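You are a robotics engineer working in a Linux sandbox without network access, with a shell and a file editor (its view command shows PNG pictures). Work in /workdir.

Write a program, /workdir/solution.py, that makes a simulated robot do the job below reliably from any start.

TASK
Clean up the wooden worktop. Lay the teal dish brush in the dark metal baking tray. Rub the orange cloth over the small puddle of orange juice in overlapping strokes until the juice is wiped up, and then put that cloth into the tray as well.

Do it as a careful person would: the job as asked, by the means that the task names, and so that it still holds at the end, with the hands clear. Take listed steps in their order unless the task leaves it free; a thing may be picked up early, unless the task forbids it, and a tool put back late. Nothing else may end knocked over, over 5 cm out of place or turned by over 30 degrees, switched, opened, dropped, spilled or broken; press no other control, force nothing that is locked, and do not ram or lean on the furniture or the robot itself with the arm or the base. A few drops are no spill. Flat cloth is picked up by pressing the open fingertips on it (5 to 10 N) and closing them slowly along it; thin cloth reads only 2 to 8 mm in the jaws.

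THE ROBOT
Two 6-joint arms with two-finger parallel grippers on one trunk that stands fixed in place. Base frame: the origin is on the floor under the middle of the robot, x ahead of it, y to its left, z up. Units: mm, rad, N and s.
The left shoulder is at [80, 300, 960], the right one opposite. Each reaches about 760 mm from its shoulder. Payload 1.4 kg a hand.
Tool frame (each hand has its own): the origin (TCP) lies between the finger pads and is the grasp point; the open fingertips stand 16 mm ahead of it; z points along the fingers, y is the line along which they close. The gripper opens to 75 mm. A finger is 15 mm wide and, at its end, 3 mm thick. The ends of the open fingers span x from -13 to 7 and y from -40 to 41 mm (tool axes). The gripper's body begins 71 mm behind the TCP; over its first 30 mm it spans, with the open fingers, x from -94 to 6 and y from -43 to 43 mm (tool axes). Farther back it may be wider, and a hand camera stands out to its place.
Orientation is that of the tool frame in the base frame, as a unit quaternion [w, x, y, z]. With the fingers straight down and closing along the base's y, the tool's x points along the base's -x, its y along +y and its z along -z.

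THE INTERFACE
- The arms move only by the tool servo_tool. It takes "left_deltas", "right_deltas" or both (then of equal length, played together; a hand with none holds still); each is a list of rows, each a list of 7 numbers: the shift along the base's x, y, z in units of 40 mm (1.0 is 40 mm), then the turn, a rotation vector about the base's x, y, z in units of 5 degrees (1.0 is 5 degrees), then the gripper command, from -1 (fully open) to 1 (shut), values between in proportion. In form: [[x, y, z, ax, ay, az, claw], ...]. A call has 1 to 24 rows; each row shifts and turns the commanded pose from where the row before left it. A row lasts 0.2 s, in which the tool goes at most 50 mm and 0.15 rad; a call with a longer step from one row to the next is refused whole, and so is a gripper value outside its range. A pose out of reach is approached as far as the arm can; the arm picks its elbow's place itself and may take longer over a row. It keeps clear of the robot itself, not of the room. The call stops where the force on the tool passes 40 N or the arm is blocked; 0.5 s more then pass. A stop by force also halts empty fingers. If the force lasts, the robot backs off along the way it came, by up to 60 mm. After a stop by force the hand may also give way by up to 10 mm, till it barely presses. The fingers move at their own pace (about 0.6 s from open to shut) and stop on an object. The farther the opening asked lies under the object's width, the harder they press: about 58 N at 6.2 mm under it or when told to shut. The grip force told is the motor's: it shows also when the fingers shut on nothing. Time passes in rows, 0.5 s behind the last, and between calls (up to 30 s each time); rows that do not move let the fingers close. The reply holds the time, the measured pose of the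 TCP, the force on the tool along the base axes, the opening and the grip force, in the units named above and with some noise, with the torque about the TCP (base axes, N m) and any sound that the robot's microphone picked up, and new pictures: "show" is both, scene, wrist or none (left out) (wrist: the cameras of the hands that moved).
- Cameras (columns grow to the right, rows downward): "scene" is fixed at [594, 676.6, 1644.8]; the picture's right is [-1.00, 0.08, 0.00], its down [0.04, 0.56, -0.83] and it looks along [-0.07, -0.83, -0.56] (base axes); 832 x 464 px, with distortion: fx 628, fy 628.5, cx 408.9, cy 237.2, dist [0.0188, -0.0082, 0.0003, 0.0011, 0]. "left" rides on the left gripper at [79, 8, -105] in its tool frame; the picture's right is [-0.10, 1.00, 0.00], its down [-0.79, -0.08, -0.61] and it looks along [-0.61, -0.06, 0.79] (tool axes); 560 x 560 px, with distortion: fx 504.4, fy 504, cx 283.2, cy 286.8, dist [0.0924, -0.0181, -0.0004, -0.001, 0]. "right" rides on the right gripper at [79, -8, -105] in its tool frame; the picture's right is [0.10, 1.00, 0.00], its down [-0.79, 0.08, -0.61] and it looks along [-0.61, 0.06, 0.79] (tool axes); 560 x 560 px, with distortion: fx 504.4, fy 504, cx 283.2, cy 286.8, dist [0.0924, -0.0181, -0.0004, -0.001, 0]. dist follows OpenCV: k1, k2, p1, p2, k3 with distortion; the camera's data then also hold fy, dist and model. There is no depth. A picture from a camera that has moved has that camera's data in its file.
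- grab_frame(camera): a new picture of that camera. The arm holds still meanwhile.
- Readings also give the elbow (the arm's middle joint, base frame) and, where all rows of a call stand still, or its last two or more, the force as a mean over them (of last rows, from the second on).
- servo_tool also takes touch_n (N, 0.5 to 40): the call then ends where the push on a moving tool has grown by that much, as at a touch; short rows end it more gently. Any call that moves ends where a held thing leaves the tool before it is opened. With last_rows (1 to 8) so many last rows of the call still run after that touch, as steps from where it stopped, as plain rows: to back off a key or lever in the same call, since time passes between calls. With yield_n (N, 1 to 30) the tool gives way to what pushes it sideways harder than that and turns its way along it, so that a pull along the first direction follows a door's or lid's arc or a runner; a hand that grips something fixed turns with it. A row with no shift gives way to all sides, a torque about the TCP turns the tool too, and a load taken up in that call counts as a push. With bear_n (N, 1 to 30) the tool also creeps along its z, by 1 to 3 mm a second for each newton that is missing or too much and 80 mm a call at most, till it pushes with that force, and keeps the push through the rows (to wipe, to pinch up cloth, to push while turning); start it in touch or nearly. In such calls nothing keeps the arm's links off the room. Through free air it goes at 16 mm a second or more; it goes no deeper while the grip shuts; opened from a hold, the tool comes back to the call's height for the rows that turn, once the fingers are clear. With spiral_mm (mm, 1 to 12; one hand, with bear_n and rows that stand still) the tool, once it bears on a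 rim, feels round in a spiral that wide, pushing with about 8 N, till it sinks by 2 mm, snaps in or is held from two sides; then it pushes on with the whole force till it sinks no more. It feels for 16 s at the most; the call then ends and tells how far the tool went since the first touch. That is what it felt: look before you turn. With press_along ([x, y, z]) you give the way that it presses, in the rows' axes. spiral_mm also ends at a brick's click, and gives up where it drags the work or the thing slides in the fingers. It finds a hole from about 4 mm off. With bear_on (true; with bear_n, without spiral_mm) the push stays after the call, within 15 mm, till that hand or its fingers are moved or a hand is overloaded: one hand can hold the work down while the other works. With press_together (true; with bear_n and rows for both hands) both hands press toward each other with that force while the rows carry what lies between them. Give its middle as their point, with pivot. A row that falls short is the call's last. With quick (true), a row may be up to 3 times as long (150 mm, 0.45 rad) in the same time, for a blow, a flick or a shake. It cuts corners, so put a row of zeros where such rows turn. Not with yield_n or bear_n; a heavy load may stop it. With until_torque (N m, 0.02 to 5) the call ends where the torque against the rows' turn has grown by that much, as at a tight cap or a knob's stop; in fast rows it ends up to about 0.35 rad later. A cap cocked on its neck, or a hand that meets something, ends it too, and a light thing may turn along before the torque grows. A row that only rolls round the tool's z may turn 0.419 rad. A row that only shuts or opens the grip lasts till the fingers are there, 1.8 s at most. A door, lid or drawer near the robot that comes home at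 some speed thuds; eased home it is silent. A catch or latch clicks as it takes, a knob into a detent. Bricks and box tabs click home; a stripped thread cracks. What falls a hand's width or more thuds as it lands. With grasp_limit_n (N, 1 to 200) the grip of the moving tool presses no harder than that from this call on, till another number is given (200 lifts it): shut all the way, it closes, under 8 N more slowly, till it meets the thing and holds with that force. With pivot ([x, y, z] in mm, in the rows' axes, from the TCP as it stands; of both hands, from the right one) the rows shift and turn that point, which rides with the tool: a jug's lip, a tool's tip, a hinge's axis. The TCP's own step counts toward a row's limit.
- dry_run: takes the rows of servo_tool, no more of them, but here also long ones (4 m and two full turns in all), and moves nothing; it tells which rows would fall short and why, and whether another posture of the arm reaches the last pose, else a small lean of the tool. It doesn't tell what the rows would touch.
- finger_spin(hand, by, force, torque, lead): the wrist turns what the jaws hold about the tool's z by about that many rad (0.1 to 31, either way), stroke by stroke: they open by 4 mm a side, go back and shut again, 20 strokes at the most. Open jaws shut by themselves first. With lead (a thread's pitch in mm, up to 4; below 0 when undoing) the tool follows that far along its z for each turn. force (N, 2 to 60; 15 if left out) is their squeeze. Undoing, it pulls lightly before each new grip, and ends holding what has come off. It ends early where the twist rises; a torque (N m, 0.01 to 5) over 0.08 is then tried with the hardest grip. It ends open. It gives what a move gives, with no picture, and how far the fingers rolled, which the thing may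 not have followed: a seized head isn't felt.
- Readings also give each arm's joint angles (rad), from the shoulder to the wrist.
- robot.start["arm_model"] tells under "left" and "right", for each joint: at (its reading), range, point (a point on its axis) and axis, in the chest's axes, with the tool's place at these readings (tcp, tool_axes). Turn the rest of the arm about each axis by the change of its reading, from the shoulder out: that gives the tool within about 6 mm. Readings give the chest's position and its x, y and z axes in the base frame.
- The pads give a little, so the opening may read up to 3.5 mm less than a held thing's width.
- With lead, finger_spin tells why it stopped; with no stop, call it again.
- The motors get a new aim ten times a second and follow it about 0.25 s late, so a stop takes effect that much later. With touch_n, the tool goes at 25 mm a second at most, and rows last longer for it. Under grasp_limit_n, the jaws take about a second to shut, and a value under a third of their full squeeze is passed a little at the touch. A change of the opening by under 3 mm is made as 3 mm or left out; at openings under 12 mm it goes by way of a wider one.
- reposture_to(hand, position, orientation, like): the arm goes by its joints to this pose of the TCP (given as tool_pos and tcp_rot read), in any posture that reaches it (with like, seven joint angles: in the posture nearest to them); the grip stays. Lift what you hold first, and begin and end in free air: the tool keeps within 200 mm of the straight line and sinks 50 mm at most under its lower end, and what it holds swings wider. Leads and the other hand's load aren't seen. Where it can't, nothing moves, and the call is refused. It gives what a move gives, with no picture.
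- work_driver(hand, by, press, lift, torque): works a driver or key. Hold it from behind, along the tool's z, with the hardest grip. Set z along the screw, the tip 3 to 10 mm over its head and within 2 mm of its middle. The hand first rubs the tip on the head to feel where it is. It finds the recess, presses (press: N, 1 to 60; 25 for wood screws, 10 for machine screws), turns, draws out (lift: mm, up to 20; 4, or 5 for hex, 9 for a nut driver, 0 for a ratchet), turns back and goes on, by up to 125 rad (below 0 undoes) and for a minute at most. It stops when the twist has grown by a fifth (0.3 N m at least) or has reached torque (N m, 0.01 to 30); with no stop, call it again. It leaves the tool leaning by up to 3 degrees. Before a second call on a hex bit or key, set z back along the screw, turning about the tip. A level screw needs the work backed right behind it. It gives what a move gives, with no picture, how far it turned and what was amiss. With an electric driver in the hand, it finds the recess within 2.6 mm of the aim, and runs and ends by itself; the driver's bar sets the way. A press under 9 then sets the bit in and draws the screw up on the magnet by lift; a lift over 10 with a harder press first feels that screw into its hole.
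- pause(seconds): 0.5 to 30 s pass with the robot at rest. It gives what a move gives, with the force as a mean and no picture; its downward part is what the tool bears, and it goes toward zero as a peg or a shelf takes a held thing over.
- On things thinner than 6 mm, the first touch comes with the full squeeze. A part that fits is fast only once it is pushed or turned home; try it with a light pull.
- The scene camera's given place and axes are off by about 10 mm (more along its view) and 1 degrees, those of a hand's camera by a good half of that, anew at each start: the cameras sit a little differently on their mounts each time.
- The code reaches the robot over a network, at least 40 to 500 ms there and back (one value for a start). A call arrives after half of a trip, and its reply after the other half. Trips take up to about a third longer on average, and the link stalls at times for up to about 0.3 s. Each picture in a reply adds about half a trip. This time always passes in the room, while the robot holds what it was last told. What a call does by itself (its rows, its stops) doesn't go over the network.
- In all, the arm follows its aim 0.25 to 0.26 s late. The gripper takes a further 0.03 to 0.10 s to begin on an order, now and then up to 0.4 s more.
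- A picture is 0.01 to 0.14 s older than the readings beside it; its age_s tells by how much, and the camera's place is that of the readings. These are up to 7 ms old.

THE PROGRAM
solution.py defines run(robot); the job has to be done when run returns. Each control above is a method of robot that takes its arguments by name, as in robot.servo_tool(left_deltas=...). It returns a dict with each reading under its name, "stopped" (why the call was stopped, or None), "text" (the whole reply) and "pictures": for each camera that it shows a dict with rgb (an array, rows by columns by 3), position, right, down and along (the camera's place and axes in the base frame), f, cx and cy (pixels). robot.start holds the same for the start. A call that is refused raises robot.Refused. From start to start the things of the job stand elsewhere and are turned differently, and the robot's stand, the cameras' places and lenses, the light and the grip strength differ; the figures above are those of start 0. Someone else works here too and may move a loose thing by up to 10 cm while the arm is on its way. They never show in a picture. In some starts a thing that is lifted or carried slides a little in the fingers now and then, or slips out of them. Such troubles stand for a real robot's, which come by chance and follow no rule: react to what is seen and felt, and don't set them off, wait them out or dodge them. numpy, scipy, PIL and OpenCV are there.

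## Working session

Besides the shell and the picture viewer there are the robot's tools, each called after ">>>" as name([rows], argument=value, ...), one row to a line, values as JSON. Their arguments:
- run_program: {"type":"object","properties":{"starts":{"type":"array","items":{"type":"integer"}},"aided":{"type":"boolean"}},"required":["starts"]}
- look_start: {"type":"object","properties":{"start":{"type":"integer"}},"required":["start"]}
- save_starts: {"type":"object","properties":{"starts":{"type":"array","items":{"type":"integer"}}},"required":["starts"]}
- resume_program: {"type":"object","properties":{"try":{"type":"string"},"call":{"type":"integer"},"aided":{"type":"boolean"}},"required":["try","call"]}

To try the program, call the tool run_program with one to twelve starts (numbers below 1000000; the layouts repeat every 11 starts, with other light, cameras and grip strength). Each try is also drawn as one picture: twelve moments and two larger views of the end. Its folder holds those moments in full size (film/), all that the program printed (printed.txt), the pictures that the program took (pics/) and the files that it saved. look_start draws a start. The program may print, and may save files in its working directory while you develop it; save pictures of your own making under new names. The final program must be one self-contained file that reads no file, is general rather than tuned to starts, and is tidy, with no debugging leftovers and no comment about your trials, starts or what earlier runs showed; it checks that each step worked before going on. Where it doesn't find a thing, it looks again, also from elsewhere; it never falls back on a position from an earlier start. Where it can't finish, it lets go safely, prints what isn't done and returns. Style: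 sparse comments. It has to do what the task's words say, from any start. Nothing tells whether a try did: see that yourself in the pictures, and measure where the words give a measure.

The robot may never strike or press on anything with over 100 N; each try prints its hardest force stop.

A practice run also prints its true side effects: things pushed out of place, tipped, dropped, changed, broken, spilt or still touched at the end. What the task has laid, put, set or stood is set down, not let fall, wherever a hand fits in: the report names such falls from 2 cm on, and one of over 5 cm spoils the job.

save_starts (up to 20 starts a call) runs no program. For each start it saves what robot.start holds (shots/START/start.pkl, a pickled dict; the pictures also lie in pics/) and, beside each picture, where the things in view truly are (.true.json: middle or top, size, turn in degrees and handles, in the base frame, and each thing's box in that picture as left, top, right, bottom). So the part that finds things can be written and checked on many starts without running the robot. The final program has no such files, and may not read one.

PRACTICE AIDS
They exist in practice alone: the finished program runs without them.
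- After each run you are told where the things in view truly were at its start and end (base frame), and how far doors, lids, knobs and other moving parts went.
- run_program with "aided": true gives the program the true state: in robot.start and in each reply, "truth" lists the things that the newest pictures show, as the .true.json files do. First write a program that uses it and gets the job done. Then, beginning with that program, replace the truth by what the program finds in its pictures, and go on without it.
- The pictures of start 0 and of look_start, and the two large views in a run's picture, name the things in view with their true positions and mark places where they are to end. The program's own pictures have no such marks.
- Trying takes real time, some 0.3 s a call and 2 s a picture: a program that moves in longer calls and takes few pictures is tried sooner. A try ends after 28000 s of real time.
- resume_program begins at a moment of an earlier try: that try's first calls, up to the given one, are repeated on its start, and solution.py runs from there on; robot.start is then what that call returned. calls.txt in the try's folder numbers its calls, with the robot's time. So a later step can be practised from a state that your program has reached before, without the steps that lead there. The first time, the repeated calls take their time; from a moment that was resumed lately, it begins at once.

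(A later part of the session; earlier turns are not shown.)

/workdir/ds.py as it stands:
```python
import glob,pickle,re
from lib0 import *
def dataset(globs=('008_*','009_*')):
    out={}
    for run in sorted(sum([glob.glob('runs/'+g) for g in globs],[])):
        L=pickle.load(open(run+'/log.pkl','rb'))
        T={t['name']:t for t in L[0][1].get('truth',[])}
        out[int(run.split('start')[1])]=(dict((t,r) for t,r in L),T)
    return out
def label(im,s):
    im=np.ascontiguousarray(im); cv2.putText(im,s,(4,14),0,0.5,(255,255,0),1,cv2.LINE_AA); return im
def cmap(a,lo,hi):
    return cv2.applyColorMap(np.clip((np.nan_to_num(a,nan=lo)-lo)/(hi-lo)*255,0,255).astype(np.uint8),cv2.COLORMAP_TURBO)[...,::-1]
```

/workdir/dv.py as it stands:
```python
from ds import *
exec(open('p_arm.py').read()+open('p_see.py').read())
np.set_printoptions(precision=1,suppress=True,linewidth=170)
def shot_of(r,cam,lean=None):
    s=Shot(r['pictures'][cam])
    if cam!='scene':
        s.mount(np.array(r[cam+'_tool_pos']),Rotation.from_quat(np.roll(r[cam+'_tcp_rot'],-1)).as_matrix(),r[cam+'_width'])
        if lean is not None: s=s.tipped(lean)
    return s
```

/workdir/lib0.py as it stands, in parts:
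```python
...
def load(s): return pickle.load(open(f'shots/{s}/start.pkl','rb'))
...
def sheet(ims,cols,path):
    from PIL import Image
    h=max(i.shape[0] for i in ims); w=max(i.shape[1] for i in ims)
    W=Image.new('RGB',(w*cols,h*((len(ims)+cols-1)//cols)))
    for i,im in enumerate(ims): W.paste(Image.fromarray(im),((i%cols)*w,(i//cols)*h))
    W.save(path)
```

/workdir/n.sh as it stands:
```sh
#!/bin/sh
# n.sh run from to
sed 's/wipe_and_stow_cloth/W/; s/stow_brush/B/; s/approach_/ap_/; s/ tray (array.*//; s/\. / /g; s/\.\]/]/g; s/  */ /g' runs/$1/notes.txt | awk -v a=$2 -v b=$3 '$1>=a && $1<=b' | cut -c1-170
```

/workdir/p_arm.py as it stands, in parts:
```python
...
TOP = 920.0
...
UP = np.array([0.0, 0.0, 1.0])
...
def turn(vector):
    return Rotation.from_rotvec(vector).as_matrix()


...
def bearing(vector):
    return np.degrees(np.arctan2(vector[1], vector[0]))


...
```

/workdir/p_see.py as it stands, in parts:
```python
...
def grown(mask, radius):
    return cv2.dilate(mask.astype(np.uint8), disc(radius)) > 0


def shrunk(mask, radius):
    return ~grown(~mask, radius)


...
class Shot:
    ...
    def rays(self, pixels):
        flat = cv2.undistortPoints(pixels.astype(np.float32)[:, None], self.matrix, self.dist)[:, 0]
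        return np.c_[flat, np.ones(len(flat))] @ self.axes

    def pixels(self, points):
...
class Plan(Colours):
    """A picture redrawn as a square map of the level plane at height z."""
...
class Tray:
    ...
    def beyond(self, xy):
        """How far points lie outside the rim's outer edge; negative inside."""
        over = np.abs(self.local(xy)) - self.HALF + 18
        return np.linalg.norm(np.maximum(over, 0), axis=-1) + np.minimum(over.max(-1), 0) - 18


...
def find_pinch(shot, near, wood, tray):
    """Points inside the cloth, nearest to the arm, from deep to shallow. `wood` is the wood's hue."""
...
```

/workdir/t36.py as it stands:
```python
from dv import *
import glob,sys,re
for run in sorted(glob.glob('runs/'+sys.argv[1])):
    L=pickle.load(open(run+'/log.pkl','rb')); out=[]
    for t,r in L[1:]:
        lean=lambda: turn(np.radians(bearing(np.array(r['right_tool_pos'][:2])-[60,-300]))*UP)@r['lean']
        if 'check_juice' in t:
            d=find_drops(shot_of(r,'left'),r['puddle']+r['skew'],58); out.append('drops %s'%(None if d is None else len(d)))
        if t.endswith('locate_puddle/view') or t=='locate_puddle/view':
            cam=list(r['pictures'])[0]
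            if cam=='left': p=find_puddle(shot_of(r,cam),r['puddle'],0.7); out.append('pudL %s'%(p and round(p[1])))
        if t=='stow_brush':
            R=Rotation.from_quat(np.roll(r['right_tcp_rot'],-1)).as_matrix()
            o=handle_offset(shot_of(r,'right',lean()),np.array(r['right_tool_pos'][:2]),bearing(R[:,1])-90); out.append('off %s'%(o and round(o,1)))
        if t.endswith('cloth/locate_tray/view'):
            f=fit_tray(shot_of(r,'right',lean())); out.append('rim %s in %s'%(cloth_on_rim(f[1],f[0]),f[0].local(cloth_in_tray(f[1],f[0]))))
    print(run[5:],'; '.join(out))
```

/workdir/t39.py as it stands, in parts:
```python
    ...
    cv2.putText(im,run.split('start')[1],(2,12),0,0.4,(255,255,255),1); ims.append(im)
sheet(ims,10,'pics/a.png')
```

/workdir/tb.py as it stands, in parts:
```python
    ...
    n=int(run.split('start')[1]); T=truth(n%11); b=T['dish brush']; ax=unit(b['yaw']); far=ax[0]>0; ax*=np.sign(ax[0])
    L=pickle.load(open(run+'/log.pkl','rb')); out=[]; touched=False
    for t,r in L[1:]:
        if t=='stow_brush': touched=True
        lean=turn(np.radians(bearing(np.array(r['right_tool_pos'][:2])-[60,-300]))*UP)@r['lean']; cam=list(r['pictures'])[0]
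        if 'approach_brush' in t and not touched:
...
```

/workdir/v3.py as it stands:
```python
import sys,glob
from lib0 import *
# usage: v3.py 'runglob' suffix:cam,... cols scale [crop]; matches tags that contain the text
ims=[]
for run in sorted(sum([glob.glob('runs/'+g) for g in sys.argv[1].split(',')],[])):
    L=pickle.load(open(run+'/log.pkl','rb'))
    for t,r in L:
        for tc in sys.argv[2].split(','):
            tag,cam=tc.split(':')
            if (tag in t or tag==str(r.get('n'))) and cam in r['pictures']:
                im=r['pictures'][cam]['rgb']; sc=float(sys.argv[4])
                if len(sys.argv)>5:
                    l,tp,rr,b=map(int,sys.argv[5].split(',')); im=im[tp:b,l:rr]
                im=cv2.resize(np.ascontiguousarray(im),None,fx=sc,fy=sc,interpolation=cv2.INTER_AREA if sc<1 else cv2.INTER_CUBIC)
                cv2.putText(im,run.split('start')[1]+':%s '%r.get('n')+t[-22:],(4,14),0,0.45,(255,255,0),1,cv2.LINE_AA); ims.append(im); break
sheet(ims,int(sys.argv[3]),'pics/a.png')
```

>>> run_program(starts=[32,33,36,37,38,39,41,45])

```text
start 32: the program ran to its end; ended at 211 s after 115 calls; force stops 0; side effects: none; picture: runs/016_start32/film.png
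truly, at the start (base frame, mm): dish brush middle [560.0, -333.0, 930.0], turned -162.0 degrees; baking tray middle [635.0, -162.0, 930.0], turned -180.0 degrees; orange face cloth middle [578.0, 122.0, 923.0], its own corners [[677.0, 18.0, 923.0], [683.0, 216.0, 923.0], [484.0, 222.0, 923.0], [478.0, 25.0, 923.0]], 100% lying open; blue flannel middle [578.0, -548.0, 923.0], its own corners [[709.0, -665.0, 924.0], [697.0, -426.0, 923.0], [455.0, -436.0, 923.0], [467.0, -675.0, 925.0]], 100% lying open; right laundry cupboard door middle [459.0, -449.0, 511.0], turned to 0.0 degrees (shut 0.0, open 100.0)
truly, at the end (base frame, mm): dish brush middle [630.0, -206.0, 934.0], turned 180.0 degrees; baking tray middle [635.0, -162.0, 930.0], turned 180.0 degrees; orange face cloth middle [661.0, -143.0, 937.0], its own corners [[725.0, -173.0, 927.0], [638.0, -104.0, 927.0], [535.0, -171.0, 935.0], [686.0, -109.0, 930.0]], 49% lying open; blue flannel middle [578.0, -548.0, 923.0], its own corners [[709.0, -665.0, 924.0], [697.0, -426.0, 923.0], [455.0, -436.0, 923.0], [467.0, -675.0, 925.0]], 100% lying open
truly, parts that move: right laundry cupboard door turns from 0 (shut) to 100 (open) degrees: 0 at the start, 0 to 0 on the way, 0 at the end; lantern crank turns from 0 (shut) to 360 (open) degrees: -0 at the start, -0 to -0 on the way, -0 at the end; bottom counters drawer slides from 0 (shut) to 95 (open) mm: 0 at the start, 0 to 0 on the way, 0 at the end; second yellow peg jaw turns from 0 (shut) to 15 (open) degrees: -0 at the start, -0 to -0 on the way, -0 at the end; middle counters drawer slides from 0 (shut) to 95 (open) mm: 0 at the start, 0 to 0 on the way, 0 at the end; second green peg jaw turns from 0 (shut) to 15 (open) degrees: -0 at the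 start, -0 to -0 on the way, -0 at the end; bottom pads drawer slides from 0 (shut) to 95 (open) mm: 0 at the start, 0 to 0 on the way, 0 at the end; second blue peg jaw turns from 0 (shut) to 15 (open) degrees: -0 at the start, -0 to -0 on the way, -0 at the end
{'lift': True}
FAULT drop at [ 504.4   70.1 1197.4] 0.0
wipe_and_stow_cloth: injected: the held thing left the tool
Done.

start 33: the program ran to its end; ended at 251 s after 146 calls; force stops 0; side effects: none; picture: runs/016_start33/film.png
truly, at the start (base frame, mm): dish brush middle [598.0, -449.0, 930.0], turned 4.0 degrees; baking tray middle [685.0, -262.0, 930.0], turned -180.0 degrees; orange face cloth middle [628.0, 22.0, 923.0], its own corners [[727.0, -82.0, 923.0], [733.0, 116.0, 923.0], [534.0, 122.0, 923.0], [528.0, -75.0, 923.0]], 100% lying open; blue flannel middle [628.0, -648.0, 923.0], its own corners [[759.0, -765.0, 924.0], [747.0, -526.0, 923.0], [505.0, -536.0, 923.0], [517.0, -775.0, 925.0]], 100% lying open
truly, at the end (base frame, mm): dish brush middle [682.0, -318.0, 934.0], turned 0.0 degrees; baking tray middle [684.0, -263.0, 930.0], turned -179.0 degrees; orange face cloth middle [609.0, -252.0, 939.0], its own corners [[645.0, -255.0, 927.0], [617.0, -234.0, 928.0], [562.0, -253.0, 927.0], [532.0, -231.0, 949.0]], 41% lying open; blue flannel middle [628.0, -648.0, 923.0], its own corners [[759.0, -765.0, 924.0], [747.0, -526.0, 923.0], [505.0, -536.0, 923.0], [517.0, -775.0, 925.0]], 100% lying open
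truly, parts that move: lantern crank turns from 0 (shut) to 360 (open) degrees: -0 at the start, -0 to -0 on the way, -0 at the end; lantern button slides from 0 (shut) to 2 (open) mm: -0 at the start, -0 to -0 on the way, -0 at the end; right laundry cupboard door turns from 0 (shut) to 100 (open) degrees: 0 at the start, 0 to 0 on the way, 0 at the end; bottom counters drawer slides from 0 (shut) to 95 (open) mm: 0 at the start, 0 to 0 on the way, 0 at the end; middle counters drawer slides from 0 (shut) to 95 (open) mm: 0 at the start, 0 to 0 on the way, 0 at the end; bottom pads drawer slides from 0 (shut) to 95 (open) mm: 0 at the start, 0 to 0 on the way, 0 at the end; second blue peg jaw turns from 0 (shut) to 15 (open) degrees: -0 at the start, -0 to -0 on the way, -0 at the end; top counters drawer slides from 0 (shut) to 95 (open) mm: 0 at the start, 0 to 0 on the way, 0 at the end
{'hang': True}
stow_brush: stopped in row 7 (right hand): the held thing left the tool; the commanded pose is now the measured one
FAULT drop at [ 667.6 -261.7 1199.3] 0.0
wipe_and_stow_cloth: injected: the held thing left the tool
Done.

start 36: the program ran to its end; ended at 353 s after 237 calls; force stops 0; side effects: none; picture: runs/016_start36/film.png
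truly, at the start (base frame, mm): dish brush middle [546.0, -343.0, 930.0], turned 159.0 degrees; baking tray middle [635.0, -162.0, 930.0], turned -180.0 degrees; orange face cloth middle [578.0, 122.0, 923.0], its own corners [[677.0, 18.0, 923.0], [683.0, 216.0, 923.0], [484.0, 222.0, 923.0], [478.0, 25.0, 923.0]], 100% lying open; blue flannel middle [578.0, -548.0, 923.0], its own corners [[709.0, -665.0, 924.0], [697.0, -426.0, 923.0], [455.0, -436.0, 923.0], [467.0, -675.0, 925.0]], 100% lying open; right laundry cupboard door middle [459.0, -449.0, 511.0], turned to 0.0 degrees (shut 0.0, open 100.0)
truly, at the end (base frame, mm): dish brush middle [630.0, -212.0, 934.0], turned -180.0 degrees; baking tray middle [635.0, -162.0, 930.0], turned 180.0 degrees; orange face cloth middle [639.0, -159.0, 940.0], its own corners [[729.0, -173.0, 934.0], [717.0, -106.0, 927.0], [549.0, -117.0, 927.0], [635.0, -201.0, 933.0]], 36% lying open; blue flannel middle [578.0, -548.0, 923.0], its own corners [[709.0, -665.0, 924.0], [697.0, -426.0, 923.0], [455.0, -436.0, 923.0], [467.0, -675.0, 925.0]], 100% lying open
truly, parts that move: right laundry cupboard door turns from 0 (shut) to 100 (open) degrees: 0 at the start, 0 to 0 on the way, 0 at the end; lantern crank turns from 0 (shut) to 360 (open) degrees: -0 at the start, -0 to -0 on the way, -0 at the end; bottom counters drawer slides from 0 (shut) to 95 (open) mm: 0 at the start, 0 to 0 on the way, 0 at the end; middle counters drawer slides from 0 (shut) to 95 (open) mm: 0 at the start, 0 to 0 on the way, 0 at the end; bottom pads drawer slides from 0 (shut) to 95 (open) mm: 0 at the start, 0 to 0 on the way, 0 at the end; second green peg jaw turns from 0 (shut) to 15 (open) degrees: -0 at the start, -0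 to -0 on the way, -0 at the end; top counters drawer slides from 0 (shut) to 95 (open) mm: 0 at the start, 0 to 0 on the way, 0 at the end; top pads drawer slides from 0 (shut) to 95 (open) mm: 0 at the start, 0 to 0 on the way, 0 at the end
{'rub': True}
FAULT drop at [541.3  30.2 957.5] 5.2
wipe_and_stow_cloth: injected: the held thing left the tool
wipe_and_stow_cloth: the cloth was not found within reach
Done.

start 37: the program ran to its end; ended at 219 s after 118 calls; force stops 0; side effects: none; picture: runs/016_start37/film.png
truly, at the start (base frame, mm): dish brush middle [590.0, -400.0, 930.0], turned 25.0 degrees; baking tray middle [635.0, -212.0, 930.0], turned -180.0 degrees; orange face cloth middle [578.0, 72.0, 923.0], its own corners [[677.0, -32.0, 923.0], [683.0, 166.0, 923.0], [484.0, 172.0, 923.0], [478.0, -25.0, 923.0]], 100% lying open; blue flannel middle [578.0, -598.0, 923.0], its own corners [[709.0, -715.0, 924.0], [697.0, -476.0, 923.0], [455.0, -486.0, 923.0], [467.0, -725.0, 925.0]], 100% lying open
truly, at the end (base frame, mm): dish brush middle [635.0, -263.0, 934.0], turned 0.0 degrees; baking tray middle [635.0, -212.0, 930.0], turned 180.0 degrees; orange face cloth middle [643.0, -188.0, 937.0], its own corners [[677.0, -176.0, 928.0], [655.0, -216.0, 939.0], [585.0, -224.0, 934.0], [638.0, -214.0, 926.0]], 42% lying open; blue flannel middle [578.0, -598.0, 923.0], its own corners [[709.0, -715.0, 924.0], [697.0, -476.0, 923.0], [455.0, -486.0, 923.0], [467.0, -725.0, 925.0]], 100% lying open
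truly, parts that move: lantern crank turns from 0 (shut) to 360 (open) degrees: -0 at the start, -0 to -0 on the way, -0 at the end; right laundry cupboard door turns from 0 (shut) to 100 (open) degrees: 0 at the start, 0 to 0 on the way, 0 at the end; bottom counters drawer slides from 0 (shut) to 95 (open) mm: 0 at the start, 0 to 0 on the way, 0 at the end; middle counters drawer slides from 0 (shut) to 95 (open) mm: 0 at the start, 0 to 0 on the way, 0 at the end; second green peg jaw turns from 0 (shut) to 15 (open) degrees: -0 at the start, -0 to -0 on the way, -0 at the end; bottom pads drawer slides from 0 (shut) to 95 (open) mm: 0 at the start, 0 to 0 on the way, 0 at the end; second blue peg jaw turns from 0 (shut) to 15 (open) degrees: -0 at the start, -0 to -0 on the way, -0 at the end; top counters drawer slides from 0 (shut) to 95 (open) mm: 0 at the start, 0 to 0 on the way, 0 at the end
{'lift2': True}
FAULT drop at [ 519.8 -100.  1202. ] 0.0
wipe_and_stow_cloth: injected: the held thing left the tool
Done.

start 38: the program ran to its end; ended at 205 s after 111 calls; force stops 0; side effects: none; picture: runs/016_start38/film.png
truly, at the start (base frame, mm): dish brush middle [548.0, -376.0, 930.0], turned -170.0 degrees; baking tray middle [635.0, -212.0, 930.0], turned -180.0 degrees; orange face cloth middle [578.0, 72.0, 923.0], its own corners [[677.0, -32.0, 923.0], [683.0, 166.0, 923.0], [484.0, 172.0, 923.0], [478.0, -25.0, 923.0]], 100% lying open; blue flannel middle [578.0, -598.0, 923.0], its own corners [[709.0, -715.0, 924.0], [697.0, -476.0, 923.0], [455.0, -486.0, 923.0], [467.0, -725.0, 925.0]], 100% lying open; right laundry cupboard door middle [459.0, -499.0, 511.0], turned to 0.0 degrees (shut 0.0, open 100.0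)
truly, at the end (base frame, mm): dish brush middle [625.0, -260.0, 934.0], turned -177.0 degrees; baking tray middle [635.0, -212.0, 930.0], turned -180.0 degrees; orange face cloth middle [575.0, -207.0, 949.0], its own corners [[559.0, -179.0, 929.0], [602.0, -178.0, 953.0], [533.0, -143.0, 927.0], [572.0, -216.0, 927.0]], 26% lying open; blue flannel middle [578.0, -598.0, 923.0], its own corners [[709.0, -715.0, 924.0], [697.0, -476.0, 923.0], [455.0, -486.0, 923.0], [467.0, -725.0, 925.0]], 100% lying open
truly, parts that move: right laundry cupboard door turns from 0 (shut) to 100 (open) degrees: 0 at the start, 0 to 0 on the way, 0 at the end; bottom counters drawer slides from 0 (shut) to 95 (open) mm: 0 at the start, 0 to 0 on the way, 0 at the end; middle counters drawer slides from 0 (shut) to 95 (open) mm: 0 at the start, 0 to 0 on the way, 0 at the end; bottom pads drawer slides from 0 (shut) to 95 (open) mm: 0 at the start, 0 to 0 on the way, 0 at the end; middle pads drawer slides from 0 (shut) to 95 (open) mm: 0 at the start, 0 to 0 on the way, 0 at the end; top counters drawer slides from 0 (shut) to 95 (open) mm: 0 at the start, 0 to 0 on the way, 0 at the end; top pads drawer slides from 0 (shut) to 95 (open) mm: 0 at the start, 0 to 0 on the way, 0 at the end; top nuts drawer slides from 0 (shut) to 95 (open) mm: 0 at the start, 0 to 0 on the way, 0 at the end
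{'start': True}
FAULT drop at [537.9 -14.5 991.7] 0.0
wipe_and_stow_cloth: injected: the held thing left the tool
Done.

start 39: the program ran to its end; ended at 206 s after 120 calls; force stops 0; side effects: none; picture: runs/016_start39/film.png
truly, at the start (base frame, mm): dish brush middle [593.0, -343.0, 930.0], turned 164.0 degrees; baking tray middle [635.0, -162.0, 930.0], turned -180.0 degrees; orange face cloth middle [578.0, 122.0, 923.0], its own corners [[677.0, 18.0, 923.0], [683.0, 216.0, 923.0], [484.0, 222.0, 923.0], [478.0, 25.0, 923.0]], 100% lying open; blue flannel middle [578.0, -548.0, 923.0], its own corners [[709.0, -665.0, 924.0], [697.0, -426.0, 923.0], [455.0, -436.0, 923.0], [467.0, -675.0, 925.0]], 100% lying open; right laundry cupboard door middle [459.0, -449.0, 511.0], turned to 0.0 degrees (shut 0.0, open 100.0)
truly, at the end (base frame, mm): dish brush middle [640.0, -211.0, 937.0], turned -179.0 degrees; baking tray middle [635.0, -162.0, 930.0], turned -180.0 degrees; orange face cloth middle [639.0, -151.0, 938.0], its own corners [[658.0, -195.0, 928.0], [756.0, -141.0, 934.0], [661.0, -110.0, 927.0], [517.0, -187.0, 927.0]], 56% lying open; blue flannel middle [578.0, -548.0, 923.0], its own corners [[709.0, -665.0, 924.0], [697.0, -426.0, 923.0], [455.0, -436.0, 923.0], [467.0, -675.0, 925.0]], 100% lying open
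truly, parts that move: right laundry cupboard door turns from 0 (shut) to 100 (open) degrees: 0 at the start, 0 to 0 on the way, 0 at the end; lantern crank turns from 0 (shut) to 360 (open) degrees: -0 at the start, -0 to -0 on the way, -0 at the end; bottom counters drawer slides from 0 (shut) to 95 (open) mm: 0 at the start, 0 to 0 on the way, 0 at the end; second yellow peg jaw turns from 0 (shut) to 15 (open) degrees: -0 at the start, -0 to -0 on the way, -0 at the end; middle counters drawer slides from 0 (shut) to 95 (open) mm: 0 at the start, 0 to 0 on the way, 0 at the end; second green peg jaw turns from 0 (shut) to 15 (open) degrees: -0 at the start, -0 to -0 on the way, -0 at the end; bottom pads drawer slides from 0 (shut) to 95 (open) mm: 0 at the start, 0 to 0 on the way, 0 at the end; second blue peg jaw turns from 0 (shut) to 15 (open) degrees: -0 at the start, -0 to -0 on the way, -0 at the end
{'tray1': True, 'stale': True}
FAULT berth
stow_brush: the brush does not show in the tray
FAULT stale
Done.

start 41: the program ran to its end; ended at 229 s after 120 calls; force stops 0; side effects: none; picture: runs/016_start41/film.png
truly, at the start (base frame, mm): dish brush middle [589.0, -465.0, 930.0], turned 3.0 degrees; baking tray middle [685.0, -262.0, 930.0], turned -180.0 degrees; orange face cloth middle [628.0, 22.0, 923.0], its own corners [[727.0, -82.0, 923.0], [733.0, 116.0, 923.0], [534.0, 122.0, 923.0], [528.0, -75.0, 923.0]], 100% lying open; blue flannel middle [628.0, -648.0, 923.0], its own corners [[759.0, -765.0, 924.0], [747.0, -526.0, 923.0], [505.0, -536.0, 923.0], [517.0, -775.0, 925.0]], 100% lying open
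truly, at the end (base frame, mm): dish brush middle [699.0, -358.0, 934.0], turned 9.0 degrees; baking tray middle [695.0, -274.0, 930.0], turned -172.0 degrees; orange face cloth middle [631.0, -266.0, 942.0], its own corners [[678.0, -311.0, 927.0], [661.0, -200.0, 928.0], [671.0, -277.0, 941.0], [520.0, -271.0, 957.0]], 35% lying open; blue flannel middle [628.0, -648.0, 923.0], its own corners [[759.0, -765.0, 924.0], [747.0, -526.0, 923.0], [505.0, -536.0, 923.0], [517.0, -775.0, 925.0]], 100% lying open
truly, parts that move: lantern crank turns from 0 (shut) to 360 (open) degrees: -0 at the start, -0 to -0 on the way, -0 at the end; lantern button slides from 0 (shut) to 2 (open) mm: -0 at the start, -0 to -0 on the way, -0 at the end; right laundry cupboard door turns from 0 (shut) to 100 (open) degrees: 0 at the start, 0 to 0 on the way, 0 at the end; bottom counters drawer slides from 0 (shut) to 95 (open) mm: 0 at the start, 0 to 0 on the way, 0 at the end; middle counters drawer slides from 0 (shut) to 95 (open) mm: 0 at the start, 0 to 0 on the way, 0 at the end; bottom pads drawer slides from 0 (shut) to 95 (open) mm: 0 at the start, 0 to 0 on the way, 0 at the end; second green peg jaw turns from 0 (shut) to 15 (open) degrees: -0 at the start, -0 to -0 on the way, -0 at the end; top counters drawer slides from 0 (shut) to 95 (open) mm: 0 at the start, 0 to 0 on the way, 0 at the end
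{'tray2': True}
FAULT lay
wipe_and_stow_cloth: the cloth is not within the rim
Done.

start 45: the program ran to its end; ended at 231 s after 118 calls; force stops 0; side effects: none; picture: runs/016_start45/film.png
truly, at the start (base frame, mm): dish brush middle [613.0, -376.0, 930.0], turned -14.0 degrees; baking tray middle [635.0, -212.0, 930.0], turned -180.0 degrees; orange face cloth middle [578.0, 72.0, 923.0], its own corners [[677.0, -32.0, 923.0], [683.0, 166.0, 923.0], [484.0, 172.0, 923.0], [478.0, -25.0, 923.0]], 100% lying open
truly, at the end (base frame, mm): dish brush middle [615.0, -263.0, 934.0], turned 4.0 degrees; baking tray middle [642.0, -211.0, 930.0], turned 180.0 degrees; orange face cloth middle [646.0, -177.0, 938.0], its own corners [[664.0, -247.0, 960.0], [720.0, -183.0, 927.0], [602.0, -177.0, 927.0], [537.0, -226.0, 927.0]], 46% lying open; blue flannel middle [578.0, -598.0, 923.0], its own corners [[709.0, -715.0, 924.0], [697.0, -476.0, 923.0], [455.0, -486.0, 923.0], [467.0, -725.0, 925.0]], 100% lying open
truly, parts that move: second yellow peg jaw turns from 0 (shut) to 15 (open) degrees: -0 at the start, -0 to -0 on the way, -0 at the end; second green peg jaw turns from 0 (shut) to 15 (open) degrees: -0 at the start, -0 to -0 on the way, -0 at the end; second blue peg jaw turns from 0 (shut) to 15 (open) degrees: -0 at the start, -0 to -0 on the way, -0 at the end; second orange peg jaw turns from 0 (shut) to 15 (open) degrees: -0 at the start, -0 to -0 on the way, -0 at the end; green peg jaw turns from 0 (shut) to 15 (open) degrees: -0 at the start, -0 to -0 on the way, -0 at the end; bottom counters drawer slides from 0 (shut) to 95 (open) mm: 0 at the start, 0 to 0 on the way, 0 at the end; middle counters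 drawer slides from 0 (shut) to 95 (open) mm: 0 at the start, 0 to 0 on the way, 0 at the end; bottom pads drawer slides from 0 (shut) to 95 (open) mm: 0 at the start, 0 to 0 on the way, 0 at the end
{'tray3': True}
FAULT berth
stow_brush: the brush is not within the rim
Done.
```

```bash
cd /workdir && cat > ve.py <<'E'
import sys,glob
from lib0 import *
# last tray view of each run
ims=[]
for run in sorted(sum([glob.glob('runs/'+g) for g in sys.argv[1].split(',')],[])):
    f=sorted(glob.glob(run+'/pics/*_right.png'))[-1]
    im=cv2.imread(f)[:430,:,::-1]; sc=float(sys.argv[3])
    im=cv2.resize(np.ascontiguousarray(im),None,fx=sc,fy=sc,interpolation=cv2.INTER_AREA)
    cv2.putText(im,run.split('start')[1],(4,16),0,0.6,(255,255,0),1,cv2.LINE_AA); ims.append(im)
sheet(ims,int(sys.argv[2]),'pics/a.png')
E
python3 ve.py '016_*' 4 0.7; python3 t36.py '016_*' | cut -c1-200; python3 st.py '016_*' | cut -c1-260
```

```text
016_start32 off -2.2; pudL 30; drops 0; rim 4.0 in [33.3 22.9]
016_start33 off 3.2; off -1.5; pudL 28; drops 0; rim 39.0 in [-64.3  13.8]
016_start36 off -0.3; pudL 31; drops 0; rim 0.0 in [20.1  7.8]
016_start37 off -0.7; pudL 29; drops 0; rim 0.0 in [22.6 21.7]
016_start38 off -0.6; pudL 31; drops 0; rim 0.0 in [-34.   17.1]
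016_start39 off -3.0; off 1.5; pudL 29; drops 0; rim 0.0 in [19.9 10.4]
016_start41 off 2.8; pudL 28; drops 0; rim 156.0 in [-42.9  57. ]; rim 45.0 in [-43.   15.6]
016_start45 off -0.3; off -0.2; pudL 31; drops 0; rim 61.0 in [17.  26.5]
016_start32 G 88,7 z939; P [-72. -52.] z940 w4.3; P [-132.  -36.] z940 w5.4; L z945; tray[-5. 10.] br [ -0. -45.] len253 ends [-38. -38.] rubs 1
016_start33 G 76,-1 z942; G 87,55 z942; P [-58. -52.] z941 w5.9; P [  33. -264.] z947 w14.9; L z956; tray[ 6. -2.] br [ -5. -56.] len270 ends [-33. -43.] rubs 1
016_start36 G 108,-1 z944; P [-50. -32.] z948 w6.5; P [-62. -24.] z948 w8.8; L z961; tray[14.  8.] br [  1. -50.] len252 ends [-39. -37.] rubs 1
016_start37 G 67,0 z937; P [-68. -63.] z937 w4.4; P [-105. -155.] z940 w7.4; L z948; tray[-6.  2.] br [ -1. -52.] len268 ends [-37. -39.] rubs 1
016_start38 G 110,1 z949; P [-48. -26.] z952 w5.9; P [-14. -29.] z957 w9.9; L z976; tray[13. 17.] br [ -6. -42.] len255 ends [-32. -44.] rubs 1
016_start39 G 90,-6 z948; G 58,12 z946; P [-70. -55.] z950 w6.1; L z956; tray[-7.  0.] br [ -7. -54.] len279 ends [-31. -45.] rubs 1
016_start41 G 77,2 z936; P [-53. -62.] z933 w4.2; L z948; P [  18. -216.] z940 w14.8; L z949; tray[  8. -16.] br [ -2. -72.] len272 ends [-36. -35.] rubs 1
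016_start45 G 76,0 z942; G 31,246 z941; R z940; P [-57. -55.] z940 w4.4; L z946; tray[ 4. -1.] br [-13. 113.] len287 ends [2. 8.]; tray[11.  2.] br [-22. -54.] len264 ends [-17. -60.] rubs 1
```

View /workdir/pics/a.png

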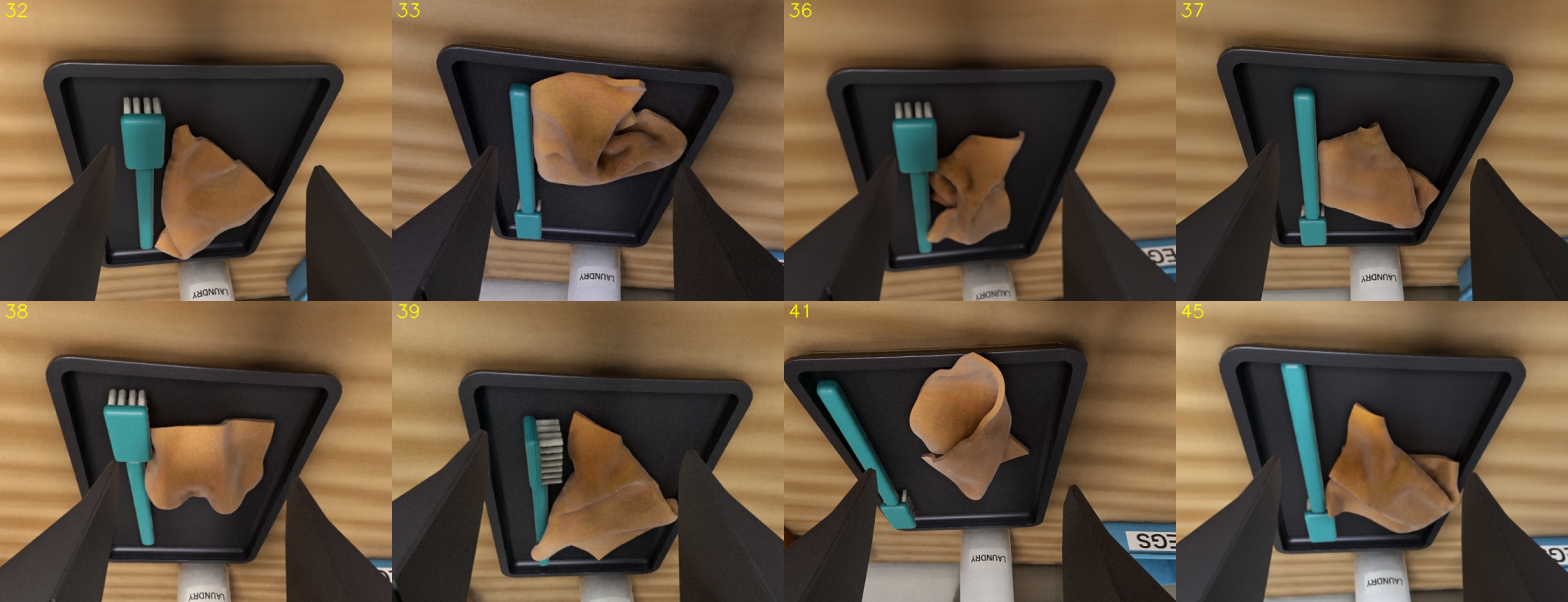

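```bash
cd /workdir && ./n.sh 016_start36 62 110 | cut -c1-120; python3 v3.py '016_start36' approach_cloth:right 8 0.35
```

```text
62 90.0 r W/rub/carry [538.7 27.8 975.9] lag [-0 1 1] tilt 38 F [-8 -6 -4] w 6.1 14.2 
63 94.3 r W/rub/carry [540.6 28.4 955 ] lag [-0 6 14] tilt 39 F [-10 -7 -2] w 6.1 15.4 
64 96.2 r W/rub [541.4 30.2 957.6] lag [ 1 8 17] tilt 40 F [2 2 1] w 56.5 0.1 REACH
65 98.9 r W/rub [541.3 30.2 957.5] lag [ 1 8 17] tilt 40 F [1 1 1] w 5.2 38.7 
66 100.3 r let_go/touch_down [542.5 29.2 950 ] lag [9 4 8] tilt 42 F [-5 -2 3] w 5.2 38.4 
67 101.4 r let_go/touch_down [544 30.1 950.1] lag [10 5 16] tilt 42 F [6 6 8] w 5.2 38.8 
68 102.5 r let_go/touch_down [543.3 29.8 949.3] lag [16 9 26] tilt 42 F [-3 -2 4] w 5.2 39.0 
69 113.3 r let_go/release/grip [545.4 26.8 948.3] lag [18 6 25] tilt 42 F [-2 -2 6] w 40.3 0.1 
70 115.8 r let_go/release [ 522.7 6.8 1008.4] lag [ 2 -5 -23] tilt 39 F [4 4 2] w 40.3 0.0 
71 117.1 r let_go/release/grip [ 522 6.2 1007.7] lag [ 1 -5 -24] tilt 39 F [6 5 1] w 75.1 0.1 
72 121.0 r let_go/swing_to [ 284.7 -309.2 1024.4] lag [ 3 -7 -16] tilt 20 F [4 1 3] w 75.1 0.0 
73 124.5 r pinch_cloth/ap_cloth/view [ 403.2 -58.8 1069.1] lag [-3 0 -1] tilt 21 F [6 5 5] w 75.1 0.1 
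74 124.5 PIC right pinch_cloth/ap_cloth/view
75 126.9 r pinch_cloth/ap_cloth/swing_to [ 453.4 38.5 1001.9] lag [-1 -2 -4] tilt 39 F [7 7 3] w 75.1 0.0 
76 126.9 PIC right W/pinch_cloth/ap_cloth
77 129.6 r pinch_cloth/ap_cloth/view [ 423 16.1 1057.9] lag [-2 -1 0] tilt 30 F [-8 -7 -6] w 75.1 0.1 
78 129.6 PIC right pinch_cloth/ap_cloth/view
79 131.7 r pinch_cloth/ap_cloth/swing_to [ 449.4 44.2 1000.8] lag [-1 -2 -7] tilt 37 F [4 2 2] w 75.1 0.1 
80 131.7 PIC right W/pinch_cloth/ap_cloth
81 133.9 r pinch_cloth/ap_cloth/view [ 418.5 20.7 1060.2] lag [-2 -2 3] tilt 30 F [-6 -7 -5] w 75.1 0.1 
82 133.9 PIC right pinch_cloth/ap_cloth/view
83 135.9 r pinch_cloth/ap_cloth/swing_to [ 446.9 46.9 1001 ] lag [-2 0 -7] tilt 37 F [ 3 3 -0] w 75.1 0.1 
84 135.9 PIC right W/pinch_cloth/ap_cloth
85 138.2 r pinch_cloth/ap_cloth/view [ 416.3 21.3 1061.1] lag [-3 -1 3] tilt 30 F [4 2 3] w 75.1 0.1 
86 138.2 PIC right pinch_cloth/ap_cloth/view
87 140.2 r pinch_cloth/ap_cloth/swing_to [ 446 46.7 1001.2] lag [-3 0 -7] tilt 37 F [1 2 2] w 75.1 0.0 
88 140.2 PIC right W/pinch_cloth/ap_cloth
89 140.2 PIC scene pinch_cloth/ap_cloth/search
90 143.0 r pinch_cloth/ap_cloth/view [ 410.6 -60.5 1067.1] lag [-3 1 -3] tilt 21 F [-7 -5 -6] w 75.1 0.0 
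91 143.0 PIC right pinch_cloth/ap_cloth/view
92 145.5 r pinch_cloth/ap_cloth/swing_to [472.7 33.5 998.1] lag [-1 -2 -6] tilt 41 F [8 7 2] w 75.1 0.1 
93 145.5 PIC right W/pinch_cloth/ap_cloth
94 148.2 r pinch_cloth/ap_cloth/view [ 440.2 10.6 1057.1] lag [-3 -2 2] tilt 31 F [-6 -5 -6] w 75.1 0.0 
95 148.2 PIC right pinch_cloth/ap_cloth/view
96 150.3 r pinch_cloth/ap_cloth/swing_to [458.2 45.1 997.9] lag [-1 -2 -7] tilt 41 F [8 6 3] w 75.1 0.0 
97 150.3 PIC right W/pinch_cloth/ap_cloth
98 152.6 r pinch_cloth/ap_cloth/view [ 427.4 23.1 1054.5] lag [-2 -1 -1] tilt 31 F [-7 -7 -7] w 75.1 0.1 
99 152.6 PIC right pinch_cloth/ap_cloth/view
100 155.8 r ap_cloth/search/view [ 459.1 -297.6 1114.3] lag [-0 1 -6] tilt 27 F [4 0 1] w 75.1 0.1 
101 155.8 PIC right ap_cloth/search/view
102 155.8 PIC scene pinch_cloth/ap_cloth/search
103 158.9 r pinch_cloth/ap_cloth/view [ 408.6 -44.7 1069.3] lag [-3 -1 1] tilt 22 F [-6 -4 -5] w 75.1 0.0 
104 158.9 PIC right pinch_cloth/ap_cloth/view
105 161.3 r pinch_cloth/ap_cloth/swing_to [454.4 54.1 996.6] lag [-1 -2 -8] tilt 41 F [6 6 3] w 75.1 0.1 
106 161.3 PIC right W/pinch_cloth/ap_cloth
107 163.8 r pinch_cloth/ap_cloth/view [ 423.7 31.2 1055.2] lag [-2 -1 0] tilt 31 F [-9 -8 -8] w 75.1 0.0 
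108 163.8 PIC right pinch_cloth/ap_cloth/view
109 165.9 r ap_cloth/search/view [ 422.2 -127.5 1116.9] lag [ 1 2 -4] tilt 28 F [6 4 5] w 75.1 0.0 
110 165.9 PIC right ap_cloth/search/view
```

View /workdir/pics/a.png

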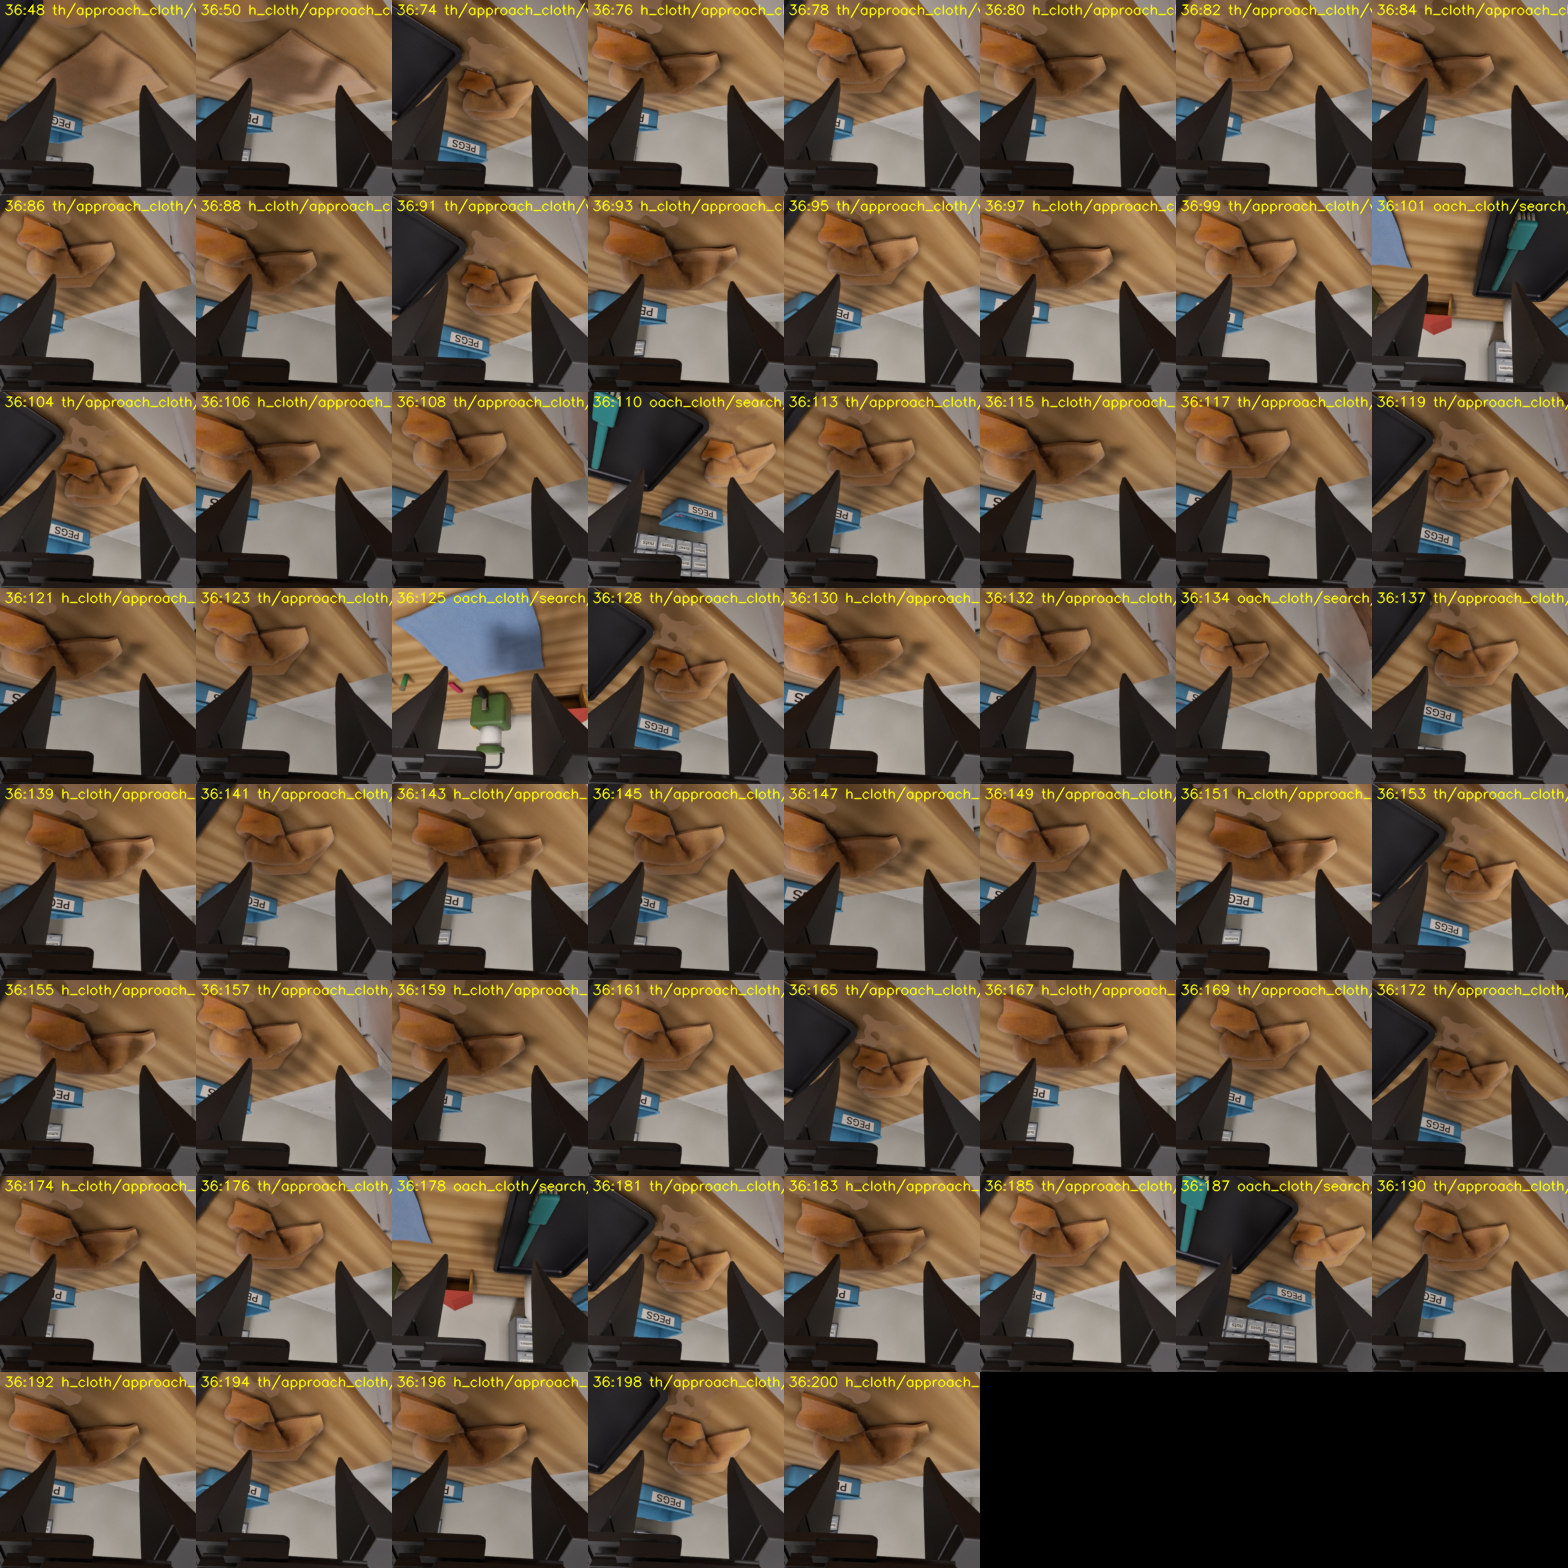

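```bash
cd /workdir && cat dv.py; cat > tc.py <<'E'
from dv import *
import sys,glob
ims=[]
for spec in sys.argv[1:]:
    run,ns=spec.split(':'); L=pickle.load(open('runs/'+run+'/log.pkl','rb'))
    for t,r in L[1:]:
        if str(r['n']) not in ns.split(','): continue
        lean=turn(np.radians(bearing(np.array(r['right_tool_pos'][:2])-[60,-300]))*UP)@r['lean']
        shot=shot_of(r,'right',lean); tray=Tray(*r['tray'])
        g=shot.rays(np.array([[283.,150]]))[0]; near=(shot.eye+g*(TOP-shot.eye[2])/g[2])[:2]
        plan=Plan(shot,TOP+4,near,220,2,blur=3); warm=shrunk(plan.warm,2)
        look=(plan.hue-r['wood'])*plan.chroma+0.03*(plan.light-np.median(plan.light[warm]))
        cloth=warm&((look>0.016)|(tray.beyond(plan.xy)<-6)); cloth=grown(shrunk(grown(cloth,2),8),6)
        u,v=shot.pixels(np.dstack([plan.xy,np.full(plan.xy.shape[:2],TOP+4)])); im=cv2.remap(shot.rgb,u,v,cv2.INTER_LINEAR).astype(np.uint8)
        im[cloth&~shrunk(cloth,1)]=(0,255,0)
        P=find_pinch(shot,near,r['wood'],tray)
        for k,p in enumerate(P):
            i,j=((p-near+220)/2).astype(int); cv2.circle(im,(int(j),int(i)),3,[(255,0,0),(0,0,255),(255,255,255)][k],-1)
        im=cv2.resize(np.ascontiguousarray(im[::-1,::-1]),None,fx=1.6,fy=1.6); cv2.putText(im,'%s %d %s'%(run[-2:],r['n'],P[0].round() if P else None),(4,14),0,0.5,(255,255,0),1); ims.append(im)
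sheet(ims,4,'pics/a.png')
E
python3 tc.py 016_start36:48,50,74,76,78,80,95,97,198,200
```

```text
from ds import *
exec(open('p_arm.py').read()+open('p_see.py').read())
np.set_printoptions(precision=1,suppress=True,linewidth=170)
def shot_of(r,cam,lean=None):
    s=Shot(r['pictures'][cam])
    if cam!='scene':
        s.mount(np.array(r[cam+'_tool_pos']),Rotation.from_quat(np.roll(r[cam+'_tcp_rot'],-1)).as_matrix(),r[cam+'_width'])
        if lean is not None: s=s.tipped(lean)
    return s
```

View /workdir/pics/a.png

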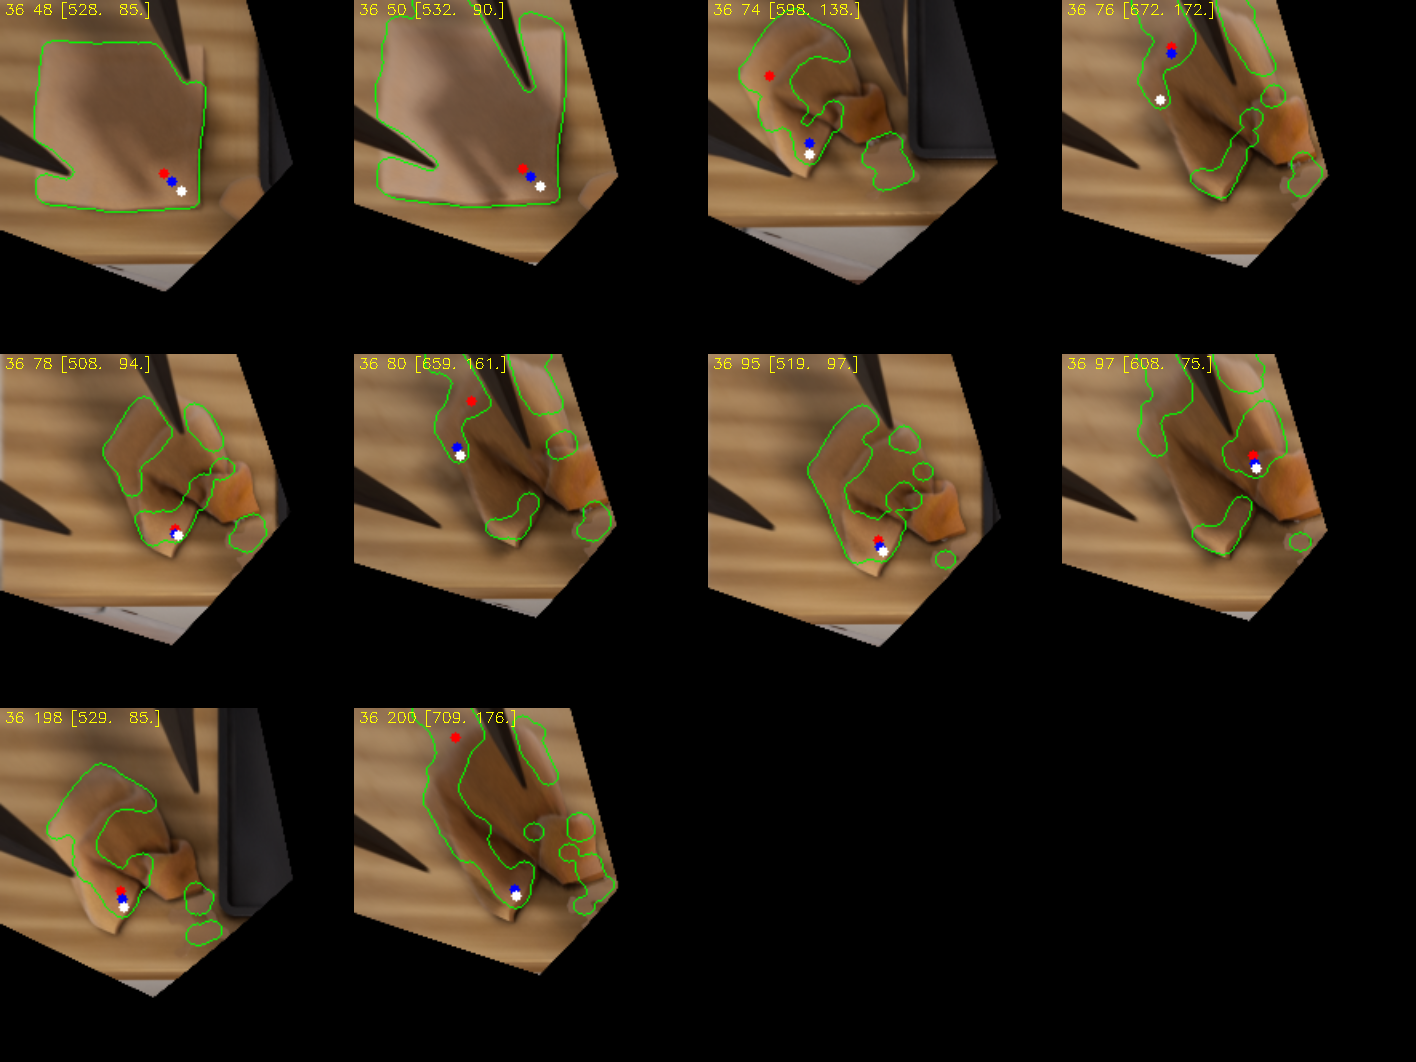

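```bash
cd /workdir && for r in 32 33 37 38 41; do grep -E 'PIC right.*approach_cloth' runs/016_start$r/notes.txt | awk -v r=$r '{printf "%s ", $1} END {print " <- " r}'; done; cat > tc2.py <<'E'
from dv import *
import sys,glob
ims=[]
for spec in sys.argv[1:]:
    run,ns=spec.split(':'); L=pickle.load(open('runs/'+run+'/log.pkl','rb'))
    for t,r in L[1:]:
        if str(r['n']) not in ns.split(','): continue
        lean=turn(np.radians(bearing(np.array(r['right_tool_pos'][:2])-[60,-300]))*UP)@r['lean']
        shot=shot_of(r,'right',lean); tray=Tray(*r['tray'])
        g=shot.rays(np.array([[283.,150]]))[0]; near=(shot.eye+g*(TOP-shot.eye[2])/g[2])[:2]
        plan=Plan(shot,TOP+4,near,220,2,blur=3); warm=shrunk(plan.warm,2)
        look=(plan.hue-r['wood'])*plan.chroma+0.03*(plan.light-np.median(plan.light[warm]))
        u,v=shot.pixels(np.dstack([plan.xy,np.full(plan.xy.shape[:2],TOP+4)])); im=cv2.remap(shot.rgb,u,v,cv2.INTER_LINEAR).astype(np.uint8)
        cm=lambda a,s:(cv2.applyColorMap(np.clip(128+127*a/s,0,255).astype(np.uint8),cv2.COLORMAP_JET)[...,::-1]*warm[...,None]).astype(np.uint8)
        ch=plan.chroma-np.median(plan.chroma[warm])
        for a in (im,cm(look,0.05),cm(ch,0.5)):
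            a=np.ascontiguousarray(a[::-1,::-1]); cv2.putText(a,'%s %d'%(run[-2:],r['n']),(4,14),0,0.5,(255,255,0),1); ims.append(a)
sheet(ims,6,'pics/a.png')
E
python3 tc2.py 016_start36:48,74,76,78 016_start32:$(grep -E 'PIC right.*approach_cloth' runs/016_start32/notes.txt | awk '{print $1}' | tail -2 | paste -sd,) 016_start37:$(grep -E 'PIC right.*approach_cloth' runs/016_start37/notes.txt | awk '{print $1}' | tail -2| paste -sd,) 016_start38:$(grep -E 'PIC right.*approach_cloth' runs/016_start38/notes.txt | awk '{print $1}' | tail -2| paste -sd,)
```

```text
54 56 75 77  <- 32
75 77 105 107  <- 33
47 49 78 80  <- 37
48 50 68 70  <- 38
47 49 92 94  <- 41
```

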